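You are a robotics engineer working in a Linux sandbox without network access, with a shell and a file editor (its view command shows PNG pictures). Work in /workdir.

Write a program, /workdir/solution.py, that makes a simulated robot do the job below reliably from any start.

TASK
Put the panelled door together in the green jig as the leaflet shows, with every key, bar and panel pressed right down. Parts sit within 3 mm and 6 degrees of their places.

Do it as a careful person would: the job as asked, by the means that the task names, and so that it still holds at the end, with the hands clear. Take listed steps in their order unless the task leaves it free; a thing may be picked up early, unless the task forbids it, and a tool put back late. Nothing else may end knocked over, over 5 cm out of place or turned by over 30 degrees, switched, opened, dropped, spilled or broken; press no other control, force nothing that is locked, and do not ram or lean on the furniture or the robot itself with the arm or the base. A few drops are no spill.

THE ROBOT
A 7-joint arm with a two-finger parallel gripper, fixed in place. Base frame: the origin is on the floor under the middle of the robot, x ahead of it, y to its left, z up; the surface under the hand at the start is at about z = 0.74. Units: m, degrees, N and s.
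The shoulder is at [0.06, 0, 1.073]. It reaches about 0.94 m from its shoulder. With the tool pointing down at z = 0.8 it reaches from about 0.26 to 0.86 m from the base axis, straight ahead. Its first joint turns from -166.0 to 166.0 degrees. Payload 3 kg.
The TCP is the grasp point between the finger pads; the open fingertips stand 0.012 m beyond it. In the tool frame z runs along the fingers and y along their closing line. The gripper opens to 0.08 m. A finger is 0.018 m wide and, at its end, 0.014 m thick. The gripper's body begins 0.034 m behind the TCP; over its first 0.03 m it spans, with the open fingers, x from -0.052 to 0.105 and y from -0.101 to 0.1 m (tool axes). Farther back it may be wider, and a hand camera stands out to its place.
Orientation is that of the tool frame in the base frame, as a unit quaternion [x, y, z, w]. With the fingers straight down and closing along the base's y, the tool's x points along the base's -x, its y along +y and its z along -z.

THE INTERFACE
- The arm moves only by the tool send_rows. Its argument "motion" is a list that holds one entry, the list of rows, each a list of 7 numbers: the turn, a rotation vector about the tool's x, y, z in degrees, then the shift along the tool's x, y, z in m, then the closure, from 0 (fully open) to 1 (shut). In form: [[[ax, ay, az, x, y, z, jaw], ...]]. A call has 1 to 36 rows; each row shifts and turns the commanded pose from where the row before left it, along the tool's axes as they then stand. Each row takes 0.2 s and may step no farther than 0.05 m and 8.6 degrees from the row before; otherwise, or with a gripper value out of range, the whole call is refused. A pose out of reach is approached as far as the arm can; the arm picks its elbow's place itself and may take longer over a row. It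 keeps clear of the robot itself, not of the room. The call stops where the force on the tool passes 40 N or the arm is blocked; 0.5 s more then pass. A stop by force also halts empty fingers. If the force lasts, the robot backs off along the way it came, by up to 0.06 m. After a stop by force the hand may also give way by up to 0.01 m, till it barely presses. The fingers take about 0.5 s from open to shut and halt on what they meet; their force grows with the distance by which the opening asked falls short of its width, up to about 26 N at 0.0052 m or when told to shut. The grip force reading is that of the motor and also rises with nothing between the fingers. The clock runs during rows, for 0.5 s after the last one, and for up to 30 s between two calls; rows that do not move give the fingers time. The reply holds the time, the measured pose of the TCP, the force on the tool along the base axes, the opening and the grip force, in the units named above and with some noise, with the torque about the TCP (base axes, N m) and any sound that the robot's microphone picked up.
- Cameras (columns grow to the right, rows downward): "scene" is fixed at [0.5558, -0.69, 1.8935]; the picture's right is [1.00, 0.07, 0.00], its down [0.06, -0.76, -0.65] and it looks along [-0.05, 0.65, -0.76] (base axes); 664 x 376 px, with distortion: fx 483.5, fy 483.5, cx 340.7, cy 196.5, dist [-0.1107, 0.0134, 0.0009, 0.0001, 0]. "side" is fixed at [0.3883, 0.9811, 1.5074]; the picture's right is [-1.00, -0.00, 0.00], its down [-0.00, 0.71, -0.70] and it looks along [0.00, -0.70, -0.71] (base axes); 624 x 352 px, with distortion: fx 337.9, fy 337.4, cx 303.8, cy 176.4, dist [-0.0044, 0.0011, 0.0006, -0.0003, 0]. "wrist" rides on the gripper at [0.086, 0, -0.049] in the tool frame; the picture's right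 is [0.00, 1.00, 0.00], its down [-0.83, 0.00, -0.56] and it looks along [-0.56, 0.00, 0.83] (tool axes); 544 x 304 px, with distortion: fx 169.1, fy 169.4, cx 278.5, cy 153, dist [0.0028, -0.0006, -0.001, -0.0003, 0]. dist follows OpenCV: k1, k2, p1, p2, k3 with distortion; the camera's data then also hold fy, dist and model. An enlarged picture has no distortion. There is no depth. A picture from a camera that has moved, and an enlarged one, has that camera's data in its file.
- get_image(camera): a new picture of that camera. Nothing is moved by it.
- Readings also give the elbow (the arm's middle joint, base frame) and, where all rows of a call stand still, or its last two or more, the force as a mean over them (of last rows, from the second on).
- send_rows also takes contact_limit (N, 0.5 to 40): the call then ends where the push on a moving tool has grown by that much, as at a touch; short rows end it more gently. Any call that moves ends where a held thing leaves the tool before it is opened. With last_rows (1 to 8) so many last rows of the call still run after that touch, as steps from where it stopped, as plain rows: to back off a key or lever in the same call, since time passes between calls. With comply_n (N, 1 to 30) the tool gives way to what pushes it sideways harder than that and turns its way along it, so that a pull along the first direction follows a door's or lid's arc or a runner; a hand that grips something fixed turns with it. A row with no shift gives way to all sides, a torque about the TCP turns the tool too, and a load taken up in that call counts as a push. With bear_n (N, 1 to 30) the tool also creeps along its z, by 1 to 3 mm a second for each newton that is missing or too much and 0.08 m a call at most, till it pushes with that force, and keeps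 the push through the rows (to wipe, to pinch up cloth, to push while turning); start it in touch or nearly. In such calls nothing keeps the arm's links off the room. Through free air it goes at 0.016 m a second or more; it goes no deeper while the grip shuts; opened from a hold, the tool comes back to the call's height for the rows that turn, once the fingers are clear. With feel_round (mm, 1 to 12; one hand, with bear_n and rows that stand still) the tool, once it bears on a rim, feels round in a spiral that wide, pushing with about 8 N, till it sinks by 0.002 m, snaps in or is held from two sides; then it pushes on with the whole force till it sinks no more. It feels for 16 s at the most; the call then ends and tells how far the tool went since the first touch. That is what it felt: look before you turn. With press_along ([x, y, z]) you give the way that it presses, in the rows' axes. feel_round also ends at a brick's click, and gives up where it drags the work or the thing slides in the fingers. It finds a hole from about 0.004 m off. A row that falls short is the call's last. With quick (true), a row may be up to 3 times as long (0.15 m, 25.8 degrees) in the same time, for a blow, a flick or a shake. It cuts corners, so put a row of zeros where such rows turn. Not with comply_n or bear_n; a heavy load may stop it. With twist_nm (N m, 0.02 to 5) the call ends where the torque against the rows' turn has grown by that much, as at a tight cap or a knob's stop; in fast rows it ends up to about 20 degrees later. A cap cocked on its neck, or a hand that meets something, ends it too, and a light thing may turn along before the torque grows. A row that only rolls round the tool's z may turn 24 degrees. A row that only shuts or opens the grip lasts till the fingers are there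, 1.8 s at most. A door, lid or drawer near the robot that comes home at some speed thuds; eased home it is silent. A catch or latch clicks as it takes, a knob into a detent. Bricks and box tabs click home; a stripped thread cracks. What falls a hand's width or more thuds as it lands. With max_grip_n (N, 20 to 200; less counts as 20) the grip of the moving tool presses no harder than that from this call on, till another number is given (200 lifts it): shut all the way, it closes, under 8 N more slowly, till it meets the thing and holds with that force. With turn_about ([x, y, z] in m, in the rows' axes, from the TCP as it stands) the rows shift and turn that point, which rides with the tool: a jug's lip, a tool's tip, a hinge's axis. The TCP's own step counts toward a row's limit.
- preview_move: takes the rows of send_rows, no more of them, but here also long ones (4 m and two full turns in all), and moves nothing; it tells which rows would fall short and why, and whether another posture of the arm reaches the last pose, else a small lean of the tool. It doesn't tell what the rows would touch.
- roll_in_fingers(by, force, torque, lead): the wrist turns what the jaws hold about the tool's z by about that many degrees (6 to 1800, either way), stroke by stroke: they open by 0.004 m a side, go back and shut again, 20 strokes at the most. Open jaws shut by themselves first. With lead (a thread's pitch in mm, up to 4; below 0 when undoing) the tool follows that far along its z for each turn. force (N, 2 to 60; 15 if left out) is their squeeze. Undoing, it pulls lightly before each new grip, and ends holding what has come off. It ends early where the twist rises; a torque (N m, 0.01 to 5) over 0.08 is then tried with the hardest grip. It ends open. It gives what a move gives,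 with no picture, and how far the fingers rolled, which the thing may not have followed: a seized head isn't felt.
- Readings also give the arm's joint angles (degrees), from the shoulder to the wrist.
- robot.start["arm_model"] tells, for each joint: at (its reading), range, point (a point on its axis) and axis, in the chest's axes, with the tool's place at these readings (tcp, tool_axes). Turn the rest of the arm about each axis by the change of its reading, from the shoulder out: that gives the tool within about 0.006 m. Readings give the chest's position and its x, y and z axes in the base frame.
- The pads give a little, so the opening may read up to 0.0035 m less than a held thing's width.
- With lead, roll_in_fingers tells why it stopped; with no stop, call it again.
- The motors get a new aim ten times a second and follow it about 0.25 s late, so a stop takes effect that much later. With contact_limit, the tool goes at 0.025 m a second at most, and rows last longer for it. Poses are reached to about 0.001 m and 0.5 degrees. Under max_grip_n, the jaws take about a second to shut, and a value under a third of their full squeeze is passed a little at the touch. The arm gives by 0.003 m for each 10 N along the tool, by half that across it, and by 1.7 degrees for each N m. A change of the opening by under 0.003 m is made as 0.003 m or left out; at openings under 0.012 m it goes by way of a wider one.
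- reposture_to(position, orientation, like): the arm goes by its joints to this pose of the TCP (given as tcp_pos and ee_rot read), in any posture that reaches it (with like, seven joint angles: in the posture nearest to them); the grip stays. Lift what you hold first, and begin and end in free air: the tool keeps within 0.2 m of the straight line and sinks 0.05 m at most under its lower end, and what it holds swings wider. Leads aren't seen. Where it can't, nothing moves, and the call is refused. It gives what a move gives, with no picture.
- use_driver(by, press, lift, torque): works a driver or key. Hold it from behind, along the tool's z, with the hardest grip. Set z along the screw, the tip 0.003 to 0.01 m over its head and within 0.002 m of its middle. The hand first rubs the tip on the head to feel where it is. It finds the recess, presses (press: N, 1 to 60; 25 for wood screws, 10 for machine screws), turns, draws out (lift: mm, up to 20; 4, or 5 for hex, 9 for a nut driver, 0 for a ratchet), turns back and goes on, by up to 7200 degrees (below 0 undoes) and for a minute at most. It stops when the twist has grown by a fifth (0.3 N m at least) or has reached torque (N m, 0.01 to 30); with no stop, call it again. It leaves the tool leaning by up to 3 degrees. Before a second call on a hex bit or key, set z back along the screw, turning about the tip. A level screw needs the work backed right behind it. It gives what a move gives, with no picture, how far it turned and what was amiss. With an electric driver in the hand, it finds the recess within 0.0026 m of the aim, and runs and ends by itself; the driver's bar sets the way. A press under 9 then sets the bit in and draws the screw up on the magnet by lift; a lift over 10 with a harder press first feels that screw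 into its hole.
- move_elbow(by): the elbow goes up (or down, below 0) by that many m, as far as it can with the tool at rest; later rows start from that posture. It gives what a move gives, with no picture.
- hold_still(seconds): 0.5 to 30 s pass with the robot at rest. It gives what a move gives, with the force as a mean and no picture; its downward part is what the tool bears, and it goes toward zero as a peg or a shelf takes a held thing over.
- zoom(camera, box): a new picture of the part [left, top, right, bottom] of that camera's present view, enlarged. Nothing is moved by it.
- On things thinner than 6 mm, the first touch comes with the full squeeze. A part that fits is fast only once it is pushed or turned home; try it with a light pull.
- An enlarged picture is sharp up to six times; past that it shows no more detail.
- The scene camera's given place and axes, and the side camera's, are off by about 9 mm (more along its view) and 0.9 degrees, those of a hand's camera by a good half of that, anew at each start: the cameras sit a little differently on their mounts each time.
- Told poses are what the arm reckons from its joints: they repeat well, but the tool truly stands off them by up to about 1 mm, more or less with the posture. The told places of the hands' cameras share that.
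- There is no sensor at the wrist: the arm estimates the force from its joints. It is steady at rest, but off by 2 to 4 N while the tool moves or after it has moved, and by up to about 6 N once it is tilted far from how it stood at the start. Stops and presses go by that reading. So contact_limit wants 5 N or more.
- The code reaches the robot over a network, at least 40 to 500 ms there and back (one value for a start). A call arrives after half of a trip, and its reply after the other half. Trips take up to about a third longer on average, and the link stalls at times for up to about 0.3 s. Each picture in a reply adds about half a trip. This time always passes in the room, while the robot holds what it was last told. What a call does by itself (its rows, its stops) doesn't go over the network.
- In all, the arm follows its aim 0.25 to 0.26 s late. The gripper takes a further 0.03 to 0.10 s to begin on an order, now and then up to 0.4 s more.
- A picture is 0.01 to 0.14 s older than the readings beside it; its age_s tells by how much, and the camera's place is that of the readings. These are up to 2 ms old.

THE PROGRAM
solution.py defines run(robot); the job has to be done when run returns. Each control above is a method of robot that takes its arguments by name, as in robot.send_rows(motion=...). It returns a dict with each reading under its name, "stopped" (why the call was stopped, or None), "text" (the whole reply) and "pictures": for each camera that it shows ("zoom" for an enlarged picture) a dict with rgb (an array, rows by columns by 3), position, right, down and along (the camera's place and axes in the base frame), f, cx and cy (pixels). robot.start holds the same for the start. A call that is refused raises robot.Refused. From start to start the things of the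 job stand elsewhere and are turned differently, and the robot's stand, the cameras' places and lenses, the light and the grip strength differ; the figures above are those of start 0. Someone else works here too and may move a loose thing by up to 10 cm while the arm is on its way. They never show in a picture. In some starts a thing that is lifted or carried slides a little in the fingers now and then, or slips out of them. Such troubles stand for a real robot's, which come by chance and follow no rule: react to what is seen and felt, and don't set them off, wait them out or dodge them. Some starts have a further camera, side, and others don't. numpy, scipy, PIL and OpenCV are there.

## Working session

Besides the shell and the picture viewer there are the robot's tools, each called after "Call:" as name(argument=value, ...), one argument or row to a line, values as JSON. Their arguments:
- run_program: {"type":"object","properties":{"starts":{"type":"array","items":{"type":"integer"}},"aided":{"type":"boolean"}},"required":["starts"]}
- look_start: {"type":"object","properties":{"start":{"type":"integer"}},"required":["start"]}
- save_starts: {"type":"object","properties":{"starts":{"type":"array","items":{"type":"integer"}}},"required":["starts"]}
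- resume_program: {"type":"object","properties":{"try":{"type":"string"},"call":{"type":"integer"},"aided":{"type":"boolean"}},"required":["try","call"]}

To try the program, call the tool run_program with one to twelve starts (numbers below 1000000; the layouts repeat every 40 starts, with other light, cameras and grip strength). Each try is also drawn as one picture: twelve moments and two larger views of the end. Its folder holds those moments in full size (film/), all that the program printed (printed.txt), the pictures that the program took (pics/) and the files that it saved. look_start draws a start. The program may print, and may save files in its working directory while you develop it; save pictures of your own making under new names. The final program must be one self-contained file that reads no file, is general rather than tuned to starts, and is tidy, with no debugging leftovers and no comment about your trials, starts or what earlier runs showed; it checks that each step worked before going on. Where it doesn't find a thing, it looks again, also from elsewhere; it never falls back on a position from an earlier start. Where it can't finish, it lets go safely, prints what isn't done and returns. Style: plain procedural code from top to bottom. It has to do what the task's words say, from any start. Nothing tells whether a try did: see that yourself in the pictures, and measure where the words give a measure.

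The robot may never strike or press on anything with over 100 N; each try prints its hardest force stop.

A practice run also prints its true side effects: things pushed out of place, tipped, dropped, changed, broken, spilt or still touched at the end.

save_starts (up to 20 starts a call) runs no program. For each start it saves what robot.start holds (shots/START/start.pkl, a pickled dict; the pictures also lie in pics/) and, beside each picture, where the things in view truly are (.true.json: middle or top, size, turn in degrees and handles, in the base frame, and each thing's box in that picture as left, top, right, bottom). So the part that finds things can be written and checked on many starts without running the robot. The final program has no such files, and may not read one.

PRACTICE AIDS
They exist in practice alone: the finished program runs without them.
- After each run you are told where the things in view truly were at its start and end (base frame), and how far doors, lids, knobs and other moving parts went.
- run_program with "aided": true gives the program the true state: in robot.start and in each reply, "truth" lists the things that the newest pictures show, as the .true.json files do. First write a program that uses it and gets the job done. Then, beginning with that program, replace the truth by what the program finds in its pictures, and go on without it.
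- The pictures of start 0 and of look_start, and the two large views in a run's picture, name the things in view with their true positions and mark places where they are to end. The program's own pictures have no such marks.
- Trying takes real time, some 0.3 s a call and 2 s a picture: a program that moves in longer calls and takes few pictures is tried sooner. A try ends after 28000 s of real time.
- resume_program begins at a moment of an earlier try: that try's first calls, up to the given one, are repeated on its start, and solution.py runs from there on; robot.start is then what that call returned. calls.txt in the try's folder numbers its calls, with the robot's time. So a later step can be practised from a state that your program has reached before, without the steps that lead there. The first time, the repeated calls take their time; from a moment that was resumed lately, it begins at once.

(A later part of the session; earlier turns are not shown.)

View /tmp/a.png

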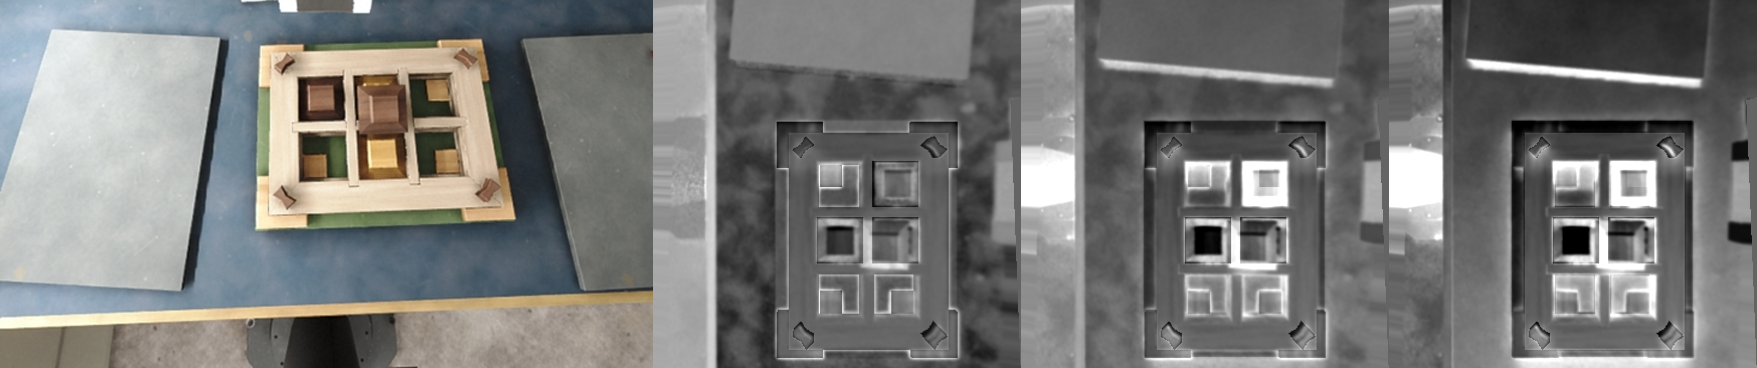

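```bash
cd /workdir && wc -l src/*.py && cat src/00_head.py src/45_travel.py src/65_plan.py
```

```text
   55 src/00_head.py
  164 src/10_geom.py
   41 src/20_models.py
  134 src/30_arm.py
  236 src/40_vision.py
   77 src/45_travel.py
  115 src/50_jig.py
  264 src/60_find.py
  163 src/65_plan.py
  348 src/70_handle.py
   86 src/90_run.py
 1683 total
"""Puts the panelled door together in the green jig.

Lengths are in mm and angles in degrees. Poses are 4 x 4 matrices in the base frame.
A part's frame lies in the middle of its underside, x along its length.
The jig's frame lies in the middle of its green face, x along it and y away from the robot.
"""
import itertools

import cv2
import numpy as np
from scipy.optimize import least_squares, linprog
from scipy.spatial import cKDTree
from scipy.spatial.transform import Rotation

TABLE_HEIGHT, MAT_HEIGHT, JIG_HEIGHT = 740, 748, 754   # first guesses; the pictures refine them
CLEAR_HEIGHT = 792                                     # over everything that lies on the table
TABLE_REACH = (625, 450)                               # how far beside and behind the jig the hand may go

# What the program knows of each kind of part:
#   symmetry  the turn after which it looks the same
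#   tint      weights on log red, green and blue that bring out its wood
#   face      the height of its widest face
#   glimpse   the least agreement of edges and contrast of colour in a wide view
#   sure      the least agreement of edges in close views
#   rolls     the angles about its length at which a fallen bar is looked for
#   grips     x, y and heading of the hand on it
#   tips      how high over its underside the fingertips go
#   width     its width between the fingers
#   entry     how far it sinks into its seat
#   short     how far short of that it is let go
#   push      how hard it is then pressed down, in N; a panel's narrow ledges bear only a light press
MAPLE, OAK, WALNUT = (1, 0, 0), (0.3, 1, -1), (3, -3, 0)
MEMBER = dict(count=2, symmetry=360, tint=MAPLE, face=18, glimpse=(0.45, 0.2), sure=0.55, tips=7, width=36, short=-1, push=22)
BAR = dict(symmetry=180, tint=MAPLE, glimpse=(0.25, 0.25), sure=0.5, width=12, entry=13, short=9, push=22)
PANEL = dict(symmetry=90, face=4, glimpse=(0.45, 0.4), sure=0.45, grips=[(0, 0, 0), (0, 0, 90)], tips=12.5, width=34,
             entry=13, short=4, push=8)
KIT = {'stile': dict(MEMBER, entry=9.5, grips=[(x, -2, 0) for x in (0, 14, -14, 60, -60)]),
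       'rail': dict(MEMBER, entry=18, grips=[(x, -2, 0) for x in (15, -15, 35, -35)]),
       'key': dict(count=4, symmetry=180, tint=WALNUT, face=14, glimpse=(0, 0.4), sure=0.5, grips=[(0, 0, 90)], tips=14.5,
                   width=24, entry=13, short=-1, push=22),
       'middle bar': dict(BAR, count=1, face=17, tips=7, rolls=(0, 107, -107, 180),
                          grips=[(x, 0, 0) for x in (0, 15, -15, 60, -60)]),
       'cross bar': dict(BAR, count=2, face=12, tips=2.5, rolls=(0, 30, 60, 90), grips=[(x, 0, 0) for x in (19, -19, 40, -40)]),
       'oak panel': dict(PANEL, count=2, tint=OAK),
       'walnut panel': dict(PANEL, count=4, tint=WALNUT)}

# The leaflet's steps: each part with its place and heading in the jig.
STEPS = ([('stile', (0, 84, 0), 180), ('stile', (0, -84, 0), 0), ('rail', (121, 0, 0), 90), ('rail', (-121, 0, 0), -90)]
         + [('key', (122 * x, 85 * y, 5), -45 * x * y) for y in (1, -1) for x in (1, -1)]
         + [('middle bar', (0, 0, 0), 0), ('cross bar', (-37, 0, 5), 90), ('cross bar', (37, 0, 5), 90)]
         + [('oak panel', (0, y, 5), 0) for y in (37, -37)]
         + [('walnut panel', (x, y, 5), 0) for x in (-74, 74) for y in (37, -37)])

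arm = {}     # the robot and its latest readings
world = {}   # what is known of the jig and the parts


# ---------------------------------------------------------------- moving about

def swept_points(tool, opening=None, load=None):
    """Points on the hand, its fingers and what it holds."""
    bodies = [(world['models']['hand'], tool)] + fingers_at(tool, arm['opening'] if opening is None else opening)
    if load:
        bodies.append((world['models'][load[0]], tool @ load[1]))
    return np.vstack([apply(T, np.vstack([model['points'][::3]] + model['corners'])) for model, T in bodies])


def in_free_space(points, margin):
    """Whether points stay off the leaflet by a margin, and over the table, which has walls beside and behind it."""
    x, y, z = apply(inv(world['leaflet']), points).T
    along, back, _ = apply(inv(world['table']), points).T
    at_leaflet = (np.abs(x) < 220 + margin) & (y < 300 + margin) & (z < margin)
    return not (at_leaflet | (np.abs(along) > TABLE_REACH[0]) | (back > TABLE_REACH[1])).any()


def raised(T, extra=0.0):
    """The pose lifted till the hand and its load are over everything on the table."""
    lowest = swept_points(T, load=arm['load'])[:, 2].min()
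    return pose((0, 0, max(0.0, CLEAR_HEIGHT + extra - lowest))) @ T


def free_way(postures):
    """Whether the arm can go by its joints from each posture to the next, clear of the parts and the room."""
    for a, b in zip(postures, postures[1:]):
        for share in np.linspace(0, 1, 3 + int(np.abs(b - a).max() / 5))[1:]:
            points = swept_points(forward(a + share * (b - a))[0], load=arm['load'])
            if points[:, 2].min() < CLEAR_HEIGHT - 6 or not in_free_space(points, 6):
                return False
    return True


def ways_to(end):
    """The stops (pose and posture) of some ways to a pose: direct, in an arch, and round the leaflet."""
    last, front = (end, posture(end)), end.copy()
    yield [last]
    arch = (arm['joints'] + last[1]) / 2 - (0, 10, 0, 0, 0, 0, 0)
    yield [(forward(arch)[0], arch), last]
    front[:2, 3] = apply(world['jig'], (0, -50, 0))[:2]
    if posture(front) is not None:
        yield [(front, posture(front)), last]


def travel(T):
    """Takes the tool up, across and down to a pose; tells whether it got there."""
    for extra in (0, 12, 30, 70):
        start, end = raised(arm['aim'], extra), raised(T, extra)
        if posture(end) is None:
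            continue
        if start[2, 3] > arm['aim'][2, 3] + 1 and not move(start, 12) and arm['stopped']:
            return False
        for stops in ways_to(end):
            if free_way([arm['joints']] + [joints for _, joints in stops]):
                return all(swing(*stop) for stop in stops) and (end[2, 3] < T[2, 3] + 0.5 or move(T, 10))
    return False


def viewpoint(target, away, heading, slant):
    """The tool pose at which the camera has the target in the clear part of its picture, slant off the vertical."""
    tool = hand((0, 0, 0), heading)
    sight = apply(arm['mount'], unit(np.array([0, -0.2, 1])) * away) - arm['mount'][:3, 3]
    tool = hand((0, 0, 0), heading, np.degrees(np.arctan2(-sight[0], sight[2])) - slant)
    return pose(target - apply(tool, arm['mount'][:3, 3] + sight)) @ tool


def view_of(target, points, stands, most=4.0):
    """A view from the first of the stands (distance, heading, slant) that the arm can take, or None."""
    for stand in stands:
        T = viewpoint(np.array(target), *stand)
        joints = posture(T)
        if joints is not None and abs(joints[2]) < 1 and np.allclose(raised(T), T) and travel(T):
            return take('wrist', points, most)
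    return None


# ---------------------------------------------------------------- choosing grips

def lowered(T, by):
    return pose((0, 0, -by)) @ T


def corners_of(name, T):
    return apply(T, np.vstack(world['models'][name]['corners']))


def levelled(name, T, axis=2):
    """A part's pose turned, about its centre, the least way that lays it flat on a face, or a face square to another axis."""
    k = np.abs(T[axis, :3]).argmax()
    hinge = np.cross(np.eye(3)[k] * np.sign(T[axis, k]), T[axis, :3])
    return about_centre(name, T, unit(hinge) * np.degrees(np.arcsin(np.linalg.norm(hinge))))


def upright(T):
    return lean_of(T) < 40


def approach(tool):
    """The steepest way up on which the open fingers slide along what is between them."""
    return unit(np.array([0, 0, 1]) - tool[:3, 1] * tool[2, 1])


def across(T):
    """The two headings of the hand at which the fingers close along a part's length, the handier one first."""
    return sorted(yaw_of(T) + np.array([90, -90]), key=lambda h: -np.cos(np.radians(h - bearing_of(T[:3, 3]) - 30)))


def room_round(tool, opening, parts):
    """How near the hand and its fingers come to any of the parts."""
    hand_bodies = [(world['models']['hand'], tool)] + fingers_at(tool, opening)
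    points = [apply(T, np.vstack([model['points'], model['core']])) for model, T in bodies_of(parts)]
    points = np.vstack(points + [np.zeros((1, 3))])
    points = points[np.linalg.norm(points - tool[:3, 3], axis=1) < 200]
    return min(distance(model, apply(inv(T), points)).min(initial=99) for model, T in hand_bodies)


def can_stand(tool, opening, parts):
    """Whether the arm reaches a pose, with the hand clear of the room and the parts."""
    return (corners_of('hand', tool)[:, 2].min() > MAT_HEIGHT + 2 and in_free_space(swept_points(tool, opening), 2.5)
            and posture(tool) is not None and room_round(tool, opening, parts) > 0.3)


def plan_fitting(name, T, seat, others):
    """A grip (the tool in the part's frame) that serves both where the part lies and in its seat.

    Gives the grip, the width between the fingers, the play beside them and the seat, or None."""
    kit = KIT[name]
    for play in (10, 5) if upright(T) else ():
        plans = []
        for (x, y, heading), flip in itertools.product(kit['grips'], (0, 180)):
            grip = hand((x, y, kit['tips'] + 12), heading + flip)
            if can_stand(T @ grip, kit['width'] + play + world['wary'], others):
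                for yaw in range(0, 360, kit['symmetry']):
                    put = world['jig'] @ seat @ pose((0, 0, max(kit['short'], 0)), yaw) @ grip
                    if can_stand(put, kit['width'] + 10, placed_parts()):
                        rolls = posture(T @ grip)[6] + 30, posture(put)[6] + 30
                        cost = np.abs(rolls).max() + 0.3 * np.ptp(rolls) + 9 * abs(x) + x
                        plans.append((cost, grip, kit['width'], play, seat @ pose(yaw=yaw)))
        if plans:
            return min(plans, key=lambda plan: plan[0])[1:]
    return None


def lifting_grips(name, T, tilts):
    """Grips, with their widths, by which a part can be lifted however it lies; tilted ones lean away from the camera."""
    model, kit = world['models'][name], KIT[name]
    for tilt, along, k, sign in itertools.product(tilts, dict.fromkeys(x for x, _, _ in kit['grips']), range(3), (1, -1)):
        if abs(T[2, k]) < 0.6:
            frame = pose(centre_of(name, T) + along * T[:3, 0])
            frame[:3, 1] = sign * T[:3, k]
            frame[:3, 2] = approach(frame)
            frame[:3, 0] = np.cross(frame[:3, 1], frame[:3, 2])
            points = apply(inv(frame) @ T, model['points'])
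            x, y, z = points[np.abs(points[:, 0]) < 18].T
            tips = max(z.min() + 2.5, z.max() - model['high'][2] + kit['tips'])
            lift = 12 * np.cos(np.radians(tilt)) + 9.5 * np.sin(np.radians(abs(tilt)))
            shift = min(0.7 * x.max(), 9) * (tilt > 30)
            left, right = y[z > tips].min(), y[z > tips].max()
            if right - left < 65:
                yield inv(T) @ frame @ hand((shift, (left + right) / 2, tips + lift), 0, tilt), right - left


def resting_places(name, T, others):
    """Poses of the same lean as T on spots where other parts lay before, and that are free now."""
    spots = sorted(world['spots'], key=lambda spot: abs(np.linalg.norm(spot[:2] - arm['model']['shoulder']) - 540)
                   + 0.2 * np.linalg.norm(spot - T[:3, 3]))
    reach = world['models'][name]['high'][0] + 30
    for spot in spots:
        if all(distance(model, apply(inv(S), spot + (0, 0, 8))) > reach for model, S in bodies_of(others)):
            for yaw in (0, 45, -45, 90, -90, 135, -135, 180):
                S = pose(yaw=yaw) @ T
                yield pose(spot - (*centre_of(name, S)[:2], corners_of(name, S)[:, 2].min())) @ S


def plan_tipping(name, T, others):
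    """A move that stands a fallen key up by a turn of the hand; gives what plan_shifting does."""
    for grip, width in lifting_grips(name, T, (46, 45, 44)) if name == 'key' and not upright(T) else ():
        if (T[2, 2] < -0.7 or grip[2, 2] < -0.4) and can_stand(T @ grip, width + 8 + world['wary'], others):
            for angle in (84, 78, 72):
                for S in resting_places(name, levelled(name, T) @ grip @ turn((0, -angle, 0)) @ inv(grip), others):
                    if can_stand(S @ grip, width + 14, others):
                        return grip, width, 8, S
    return None


def plan_rolling(name, T, others):
    """The poses of the hand, 40 mm open, as a fingertip on the upper edge of an overturned bar rolls it over; or None."""
    if 'bar' not in name or upright(T) or corners_of(name, T)[:, 2].min() > MAT_HEIGHT + 3 or abs(T[2, 0]) > 0.04:
        return None
    for turned, heading in itertools.product((0, 180), repeat=2):
        frame = pose(centre_of(name, T), yaw_of(T) + turned)
        corners = apply(inv(frame), corners_of(name, T)) * (0, 1, 1)
        pivot, edge = (corners[np.argmax(corners @ (0, 1, weight))] for weight in (-8, 8))
        arc = [pivot + apply(turn((-angle, 0, 0)), edge - pivot - (0, 3.6, 2.2)) for angle in range(0, 71, 10)]
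        path = [frame @ hand(tip + (0, -20, 12), heading) for tip in [edge - (0, 3.6, 0), *arc, arc[-1] + (0, 8, 0)]]
        if T[:3, 2] @ frame[:3, 1] < 0.3 and all(can_stand(tool, 40, others) for tool in path[::3]):
            return path
    return None


def handy(name, T, seat, others):
    """Whether a part that lies so can be fitted, or else set upright."""
    return bool(plan_fitting(name, T, seat, others) or plan_tipping(name, T, others) or plan_rolling(name, T, others))


def plan_shifting(name, T, seat, others):
    """A move that lays a part where it is handier.

    Gives the grip, the width between the fingers, the play beside them and the part's next pose, or None."""
    flat = levelled(name, T)
    places = (S for S in itertools.islice(resting_places(name, flat, others), 64) if handy(name, S, seat, others))
    places = list(itertools.islice(places, 16))
    # A part that can't be gripped square is gripped askew, and turns between the fingers.
    skews = (10, -10, 20, -20, 30, -30, 40, -40) if KIT[name]['tint'] != MAPLE else ()
    skews = [(about_centre(name, T, skew * T[2, :3]), 22) for skew in skews]
    for turned, play in [(T, 8), (T, 4), (flat, 16), (flat, 10)] + skews:
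        for grip, width in lifting_grips(name, turned, (0, 15, -15, 25, 35, 41, 46)):
            for S in places if can_stand(turned @ grip, width + play + world['wary'], others) else ():
                if can_stand(S @ grip, width + 14, others):
                    return inv(T) @ turned @ grip, width, play, S
    return None


def plan_sliding(name, T, seat, others):
    """A short way along the table that takes a hemmed-in part to where it can be gripped, or None."""
    points = apply(T, world['models'][name]['points'])

    def gap(way):
        return min(distance(model, apply(inv(S), points + way)).min() for model, S in bodies_of(others))

    for length in (14, 28, 45, 70):
        ways = [apply(pose(yaw=yaw_of(T) + angle), (length, 0, 0)) for angle in range(0, 360, 30)]
        for way in sorted(ways, key=gap, reverse=True):
            if (min(gap(share * way) for share in np.linspace(0.1, 1, 6)) > min(gap(0) - 0.5, 3)
                    and handy(name, pose(way - 6 * unit(way)) @ T, seat, others)):
                return way
    return None
```

```bash
cd /workdir && cat src/60_find.py src/90_run.py
```

```text
# ---------------------------------------------------------------- finding the loose parts

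def placed_parts():
    return [('jig', world['jig'])] + [(name, world['jig'] @ seat) for name, seat in world['placed'].values()]


def fixed_parts():
    return placed_parts() + [('leaflet', world['leaflet'])]


def tint(view, name):
    """A picture in which the part's wood is brighter than table and mats."""
    return np.log(cv2.GaussianBlur(view['image'], (0, 0), 0.8) + 8) @ np.float32(KIT[name]['tint'])


def table_area(view, ground):
    """Which points of a plan view lie within the blue table top."""
    pixels = project(view, ground)
    r, g, b = np.log(sample(cv2.blur(view['image'], (5, 5)), pixels) + 8).transpose(2, 0, 1)
    seen = in_picture(view, pixels, 2)
    cool = cv2.erode(np.uint8(seen & (r - b < min(np.percentile((r - b)[seen], 10) + 0.15, 0.15))), np.ones((3, 3)))
    area = np.zeros(seen.shape, np.uint8)
    if cool.any():
        cv2.fillConvexPoly(area, cv2.convexHull(cv2.findNonZero(cool)), 1)
    return seen & (cv2.dilate(area, np.ones((5, 5))) > 0)


def plan_view(view, name, ground):
    """A plan in which a part's wood is bright, unless it belongs to the jig, to a part in it or to the leaflet."""
    plan, eye = sample(tint(view, name), project(view, ground)), view['eye'][:3, 3]
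    jig, *door, leaflet = fixed_parts()
    layers = [(-14, [leaflet]), (-1, [jig]), (1, [jig])]
    layers += [(1, [(n, T) for n, T in door if KIT[n]['tint'] == wood]) for wood in (MAPLE, OAK, WALNUT)]
    shows = np.zeros(plan.shape, int)
    for number, (height, parts) in enumerate(layers, 1):
        behind = eye + (ground - eye) * (world['jig'][2, 3] + height - eye[2]) / (ground[0, 0, 2] - eye[2])
        shows.flat[hidden(behind.reshape(-1, 3), eye, bodies_of(parts))] = number
    for number in np.unique(shows):
        plan[shows == number] -= np.median(plan[shows == number])
    return plan * (shows != 1)


def candidates(view, name, middle, loose):
    """Level poses at which a view's colours suggest a part, on the table or on the door, best first, with their contrast."""
    model, step, eye = world['models'][name], 2.0, view['eye'][:3, 3]
    height = KIT[name]['face']
    ground = grid(pose((*middle[:2], MAT_HEIGHT + height)), 320, step)
    local = grid(np.eye(4), step * (model['high'][0] // step + 12), step, height - 0.1)
    body = inside(model, local)
    ring = cv2.dilate(np.uint8(body), np.ones((9, 9))) - cv2.dilate(np.uint8(body), np.ones((3, 3)))
    yaws = range(0, KIT[name]['symmetry'], int(np.clip(300 / model['high'][0], 2, 15)))
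    score, yaws = best_matches(plan_view(view, name, ground), np.float32(body / body.sum() - ring / ring.sum()), yaws)
    peaks = (score == cv2.dilate(score, np.ones((7, 7)))) & (score > 0.2) & table_area(view, ground)
    spots, score, yaws = ground[peaks], score[peaks], yaws[peaks]
    free = ~hidden(spots, eye, bodies_of(loose + [('leaflet', world['leaflet'])]) + view['fingers'])
    for k in sorted(np.flatnonzero(free), key=lambda k: -score[k]):
        T = pose(spots[k] - (0, 0, height), yaws[k])
        rise = settled(name, T)[2, 3] - MAT_HEIGHT
        yield settled(name, pose((eye - spots[k]) * rise / (eye - spots[k])[2]) @ T), score[k]


def overlaps(name, T, parts):
    core = apply(T, world['models'][name]['core'])
    return any(inside(m, apply(inv(S), core)).mean() > 0.15 for m, S in bodies_of(parts)
               if np.linalg.norm(S[:3, 3] - T[:3, 3]) < m['high'][0] + world['models'][name]['high'][0] + 50)


def mistaken(views, name, T, agreed, others):
    """Whether the views are much better explained by the other wood, or by a shorter part laid against either end."""
    if 'panel' in name:
        colour = np.median([sample(view['image'], project(view, grid(T, 12, 4, 20))) for view in views], (0, 1, 2))
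        return (np.log(colour + 8) @ (-1, 2, -1) > 0.08) != (name == 'oak panel')
    shorter = {'stile': 'rail', 'middle bar': 'cross bar'}.get(name)
    if shorter is None:
        return False
    length, _, height = world['models'][name]['high'] - world['models'][shorter]['high']
    return any(fit(views, shorter, T @ pose((x, 0, height)), (2, 1, 1, 1, 1, 1), others)[1] > agreed + 0.22
               for x in (length, -length))


def glimpsed(view, name, T, others):
    """A part's pose near a rough one, as a wide view has it, and how well the view agrees; a key is too small to tell."""
    spread, fits = (10 + 0.16 * world['models'][name]['high'][0], 7, 0, 0, 0, 3), []
    turns = [(0, 0, 0)] + [(0, 0, 180)] * (KIT[name]['symmetry'] == 360) + [(a, 0, 0) for a in KIT[name].get('rolls', ())[1:]]
    for degrees in turns if name != 'key' else ():
        if not degrees[0] or fits[0][1] < 0.7:
            S = settled(name, about_centre(name, T, degrees))
            S = search([view], name, S, spread, frame=pose(centre_of(name, T) - T[:3, 3]) @ T, step=1.3)
            fits.append(fit([view], name, S, (3, 3, 3, 3, 2, 3), bodies_of(others), reaches=(3, 2)))
    return max(fits, key=lambda f: f[1], default=(T, 1.0))


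def parts_in(view, names, middle):
    """The loose parts of these kinds that a wide view shows."""
    found = []
    for name in names:
        missing = KIT[name]['count'] - sum(n == name for n, _ in placed_parts())
        known, taken, likely = fixed_parts() + found, [(n, T) for n, T in world['absent'] if n == name], []
        spots = ((T, contrast) for T, contrast in candidates(view, name, middle, found) if not overlaps(name, T, known + taken))
        for T, contrast in itertools.islice(spots, missing + 7) if missing else ():
            T, agreed = glimpsed(view, name, T, known)
            dbg('rated', name, '%.2f/%.2f' % (agreed, contrast))  #dev
            # On the door a panel's colour hardly stands out, so there its edges have to tell.
            if np.greater((agreed, contrast), KIT[name]['glimpse']).all() or 'panel' in name and agreed > 0.6:
                taken.append((name, T))
                likely.append((agreed, contrast, T))
                if len(likely) > missing + 2:
                    break
        for agreed, _, T in sorted(likely, key=lambda spot: -spot[0] ** 2 * spot[1]):
            if missing and not (overlaps(name, T, fixed_parts() + found) or mistaken([view], name, T, agreed, bodies_of(known))):
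                found.append((name, T))
                missing -= 1
    return found


def survey(name, near=None):
    """Looks over the table, from one place after another, till a part of this kind shows; first round a point, if given."""
    left = name in ('stile', 'rail', 'key')
    side, kinds = (-1, list(KIT)[:3]) if left else (1, list(KIT)[3:])
    if name == 'key':
        # A panel's corner could pass for a key, so the panels are found first.
        kinds[2:2] = ['oak panel', 'walnut panel']
    spots = [(360 * side, -10), (450 * side, 70), (280 * side, -110), (0, 0), (-360 * side, -10)]
    # After a search in vain, the next one looks from other places.
    aside = apply(pose(yaw=137 * world['misses']), (70, 0, 0)) * (world['misses'] > 0)
    for middle in [near] * (near is not None) + [apply(world['jig'], aside + (x, y, 0)) for x, y in spots]:
        heading = bearing_of(middle)
        view = view_of(middle, grid(pose(middle, yaw_of(world['jig'])), 210, 420).reshape(-1, 3),
                       itertools.product((430, 390), (heading, heading + 180), (5, 15, 25, 35)))
        if view:
            found = parts_in(view, kinds, middle)
            dbg_draw(view, found)  #dev
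            found.sort(key=lambda part: np.linalg.norm(part[1][:2, 3] - (0 if near is None else near[:2])))
            world['loose'] = found + [(n, T) for n, T in world['loose'] if n not in kinds]
            if any(n == name for n, _ in found):
                world['misses'] = 0
                return
    world.update(absent=[], misses=world['misses'] + 1)


def ground_under(points):
    """The height of the door or the jig, or else of the mats, under each point."""
    heights = np.full(len(points), float(MAT_HEIGHT))
    for model, T in bodies_of(placed_parts()):
        planes = model['planes']
        lo, hi = clip_lines(np.einsum('nc,kmc->nkm', apply(inv(T), points), planes[..., :3]) + planes[..., 3], planes[..., 2])
        heights = np.maximum(heights, np.where(hi > lo, points[:, 2:] + hi, 0).max(1))
    return heights


def settled(name, T):
    """Where a part that is let go in this pose comes to rest, flat or leaning, unless it topples."""
    points, centre = apply(T, world['models'][name]['points']), centre_of(name, T)
    sink, x, y = linprog((-1, 0, 0), np.c_[np.ones(len(points)), (centre - points)[:, :2]], points[:, 2] - ground_under(points),
                         bounds=[(None, None), (-0.3, 0.3), (-0.3, 0.3)]).x
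    return pose(centre - (0, 0, sink)) @ turn(np.degrees((y, -x, 0))) @ pose(-centre) @ T


def about_centre(name, T, degrees):
    """A pose turned about the part's centre, by a rotation vector in its own frame."""
    centre = centre_of(name, np.eye(4))
    return T @ pose(centre) @ turn(degrees) @ pose(-centre)


def notch_found(views, T):
    """A cross bar's pose, rolled by quarter turns till its notch lies where the views show a gap in its faces."""
    normals = np.repeat([(0, 0, 1), (0, 1, 0), (0, 0, -1), (0, -1, 0)], 4, 0)
    ring = normals * (0, 5.8, 6.5) + np.cross(normals, (1, 0, 0)) * np.tile((-4, -2, 2, 4), 4)[:, None]
    frame, gaps = T @ pose((0, 0, 6.5)), np.zeros(len(ring))
    lines = apply(frame, ring[:, None] + np.outer(range(-16, 17), (1, 0, 0)))
    for view in views:
        colours = np.log(sample(cv2.blur(view['image'], (2, 2)), project(view, lines)) + 8)
        plain = np.linspace(colours[:, :5].mean(1), colours[:, -5:].mean(1), colours.shape[1], axis=1)
        uneven = np.sort(np.linalg.norm(colours - plain, axis=2))[:, -3]
        facing = normals @ unit(apply(inv(frame), view['eye'][:3, 3]))
        gaps += np.maximum(facing - 0.25, 0) * np.clip(uneven / 0.13 - 1, -1, 1)
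    roll = min((0, 90, 180, 270), key=lambda roll: gaps @ np.sign(apply(turn((-roll, 0, 0)), ring)[:, 2]))
    return about_centre('cross bar', T, (roll, 0, 0))


def best_pose(views, name, guess, others):
    """The pose near a guess that explains the views best, however the part lies, and how well it does."""
    size = world['models'][name]['high'][0]
    spread = np.array([14, 14, 16, 0, 0, np.clip(400 / size, 4, 15)])
    level = pose(centre_of(name, guess), yaw_of(guess)) @ pose(-centre_of(name, np.eye(4)))
    starts = [[guess], [about_centre(name, level, (roll, 0, 0)) for roll in KIT[name].get('rolls', ())]]
    if name == 'key':
        starts += [[about_centre(name, level @ pose(yaw=yaw), lie) for yaw in range(0, 180, 30)]
                   for lie in ((0, 0, 0), (90, 0, 0), (0, 90, 0))]

    def refined(T, spread, step):
        frame = pose(centre_of(name, T), yaw_of(T))
        T = search(views, name, T, spread, others, frame, step)
        T = search(views, name, T, np.minimum(spread, (2, 2, 2, 5, 60 / size, 60 / size)), others, frame, step / 2)
        T, agreed = fit(views, name, T, (3, 3, 3, 5, 5, 5), others)
        for _ in range(2 * (name == 'cross bar')):
            T, agreed = fit(views, name, notch_found(views, T), (3, 3, 3, 5, 5, 5), others)
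        return T, agreed * (corners_of(name, T)[:, 2].min() > TABLE_HEIGHT - 3.5 and not overlaps(name, T, placed_parts()))

    fits = []
    for group in starts:
        fits = sorted(fits + [refined(T, spread, 6) for T in group], key=lambda f: -f[1])
        if fits[0][1] > 0.66:
            return fits[0]
    leaning = (*spread[:3] / 2, 30, np.clip(1200 / size, 10, 30), spread[5])
    for T in [guess] * (name != 'key') + [T for T, _ in fits[:4]]:
        fits = sorted(fits + [refined(T, leaning, 6)], key=lambda f: -f[1])
        if fits[0][1] > 0.66:
            break
    return fits[0]


def close_views(name, T, turns):
    """Views of a part from near by, from headings that are turned so far off the arm's own."""
    centre = centre_of(name, T)
    away = 130 + 0.7 * world['models'][name]['high'][0]
    views = []
    for turned in turns:
        headings = bearing_of(centre) + turned * np.array([1, 4, 2.5, 0])
        views.append(view_of(centre, box_of(name, T, 24), itertools.product((away, away + 40), headings, (25, 12, 35, 45, 55))))
    return [view for view in views if view]


def examine(name, guess, others):
    """The exact pose of a part that lies near the guess, and the views that show it; None if it isn't there."""
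    top, looks = None if upright(guess) else guess[:3, 2], [(guess, 0.0, [])]
    for turns in ((-35, 35), (50, -20)):
        views = close_views(name, guess, turns)
        T, agreed = best_pose(views, name, guess, bodies_of(others)) if views else (guess, 0.0)
        looks.append((T, agreed, views))
        dbg('examine', name, T[:3, 3], lean_of(T), agreed, 'moved', np.linalg.norm(centre_of(name, T) - centre_of(name, guess)))  #dev
        for view in views: dbg_draw(view, [(name, T)])  #dev
        if agreed < 0.3 or agreed > KIT[name]['sure'] + 0.12 and np.linalg.norm(centre_of(name, T) - centre_of(name, guess)) < 8:
            break
        guess = T
    T, agreed, views = max(looks, key=lambda look: look[1])
    if name == 'key' and world['spots'] and not upright(T):
        # A key's two ends look alike; one that has toppled off the mat lies with its top outward.
        top = unit(centre_of(name, T) - np.mean(world['spots'], 0)) if top is None else top
        T = T if T[:3, 2] @ (top + (0, 0, 2)) > 0 else about_centre(name, T, (180, 0, 0))
    return (T, views) if agreed > KIT[name]['sure'] and not mistaken(views, name, T, agreed, bodies_of(others)) else None


def locate(name):
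    """Finds a loose part of a kind and takes it off the list; gives its exact pose and close views of it, or None."""
    near, fresh = None, False
    for _ in range(4):
        if not any(n == name for n, _ in world['loose']):
            survey(name, near)
            fresh = True
        part = next((p for p in world['loose'] if p[0] == name), None)
        if part is None:
            return None
        world['loose'] = [p for p in world['loose'] if p is not part]
        found = examine(*part, placed_parts() + world['loose'])
        if found:
            return found
        if fresh:
            world['absent'].append(part)
        else:
            near, world['loose'] = np.r_[part[1][:2, 3], MAT_HEIGHT], []
    return None


# ---------------------------------------------------------------- the job

def fetch_and_fit(step):
    """One round of work on a step: moves a part into its seat, or nearer to that; tells whether it is in."""
    dbg_snap()  #dev
    name, seat = STEPS[step][0], pose(*STEPS[step][1:])
    found = locate(name)
    if found is None:
        return False
    (T, views), others = found, placed_parts() + world['loose']
    S = min((seat @ pose(yaw=yaw) for yaw in range(0, 360, KIT[name]['symmetry'])),
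            key=lambda S: np.abs(box_of(name, T) - box_of(name, world['jig'] @ S)).max())
    if not (entered(name, T, world['jig'] @ S) and press(name, S)):
        path = plan_rolling(name, T, others)
        if path:
            roll(path)
            world['loose'].insert(0, (name, T))
            return False
        fitting = plan_fitting(name, T, seat, others)
        plan = fitting or plan_tipping(name, T, others) or plan_shifting(name, T, seat, others)
        dbg('plan', 'fit' if fitting else 'shift' if plan else None, plan and untwist(plan[0]), plan and plan[1:3])  #dev
        if plan is None:
            way = plan_sliding(name, T, seat, others)
            if way is not None and slide(name, T, way):
                world['loose'].insert(0, (name, pose(way) @ T))
            else:
                world['absent'].append((name, T))
            world['wary'] = 0
            return False
        grip, width, play, S = plan
        if not pick_up(name, T, views, grip, width, play, others):
            survey(name, T[:3, 3])
            return False
        if not fitting:
            put_down(S)
        if not (fitting and put_in(name, S) and press(name, S)):
            blocked = fitting and arm['load']
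            if arm['load']:
                put_aside(others)
            world['loose'].insert(0, (name, settled(name, levelled(name, arm['left']))))
            if blocked:
                # A fallen part may lie across the seat.
                survey(name, (world['jig'] @ S)[:3, 3])
            return False
    world['placed'][step] = (name, S)
    press_again(check_door())
    return True


def press_again(steps):
    """Presses the parts of these steps once more; one that isn't down counts as loose again."""
    for step in sorted(steps):
        name, seat = world['placed'][step]
        if not press(name, seat) and not press(name, seat):
            world['loose'].insert(0, (name, world['jig'] @ seat))
            del world['placed'][step]


def steps_left():
    return [step for step in range(len(STEPS)) if step not in world['placed']]


def assemble():
    """Goes through the leaflet's steps till all parts are in and down, or till one has had too many rounds."""
    rounds = np.zeros(len(STEPS))
    while steps_left() and rounds.max() < 14:
        step = steps_left()[0]
        if not rounds[step]: dbg('=====', step, STEPS[step][0])  #dev
        rounds[step] += 1
        if fetch_and_fit(step) and not steps_left():
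            dbg('=====', 17, 'final')  #dev
            press_again(world['placed'])


def run(robot):
    wake(robot)
    world.update(models=kit_models(), placed={}, loose=[], absent=[], spots=[], touches=[], wary=0, misses=0)
    if not find_jig():
        print('Not done: the jig was not found, so no part is in it.')
        return
    assemble()
    if steps_left():
        print('Not done:', ', '.join(STEPS[step][0] for step in steps_left()))
    move(raised(arm['aim'], 80))
```

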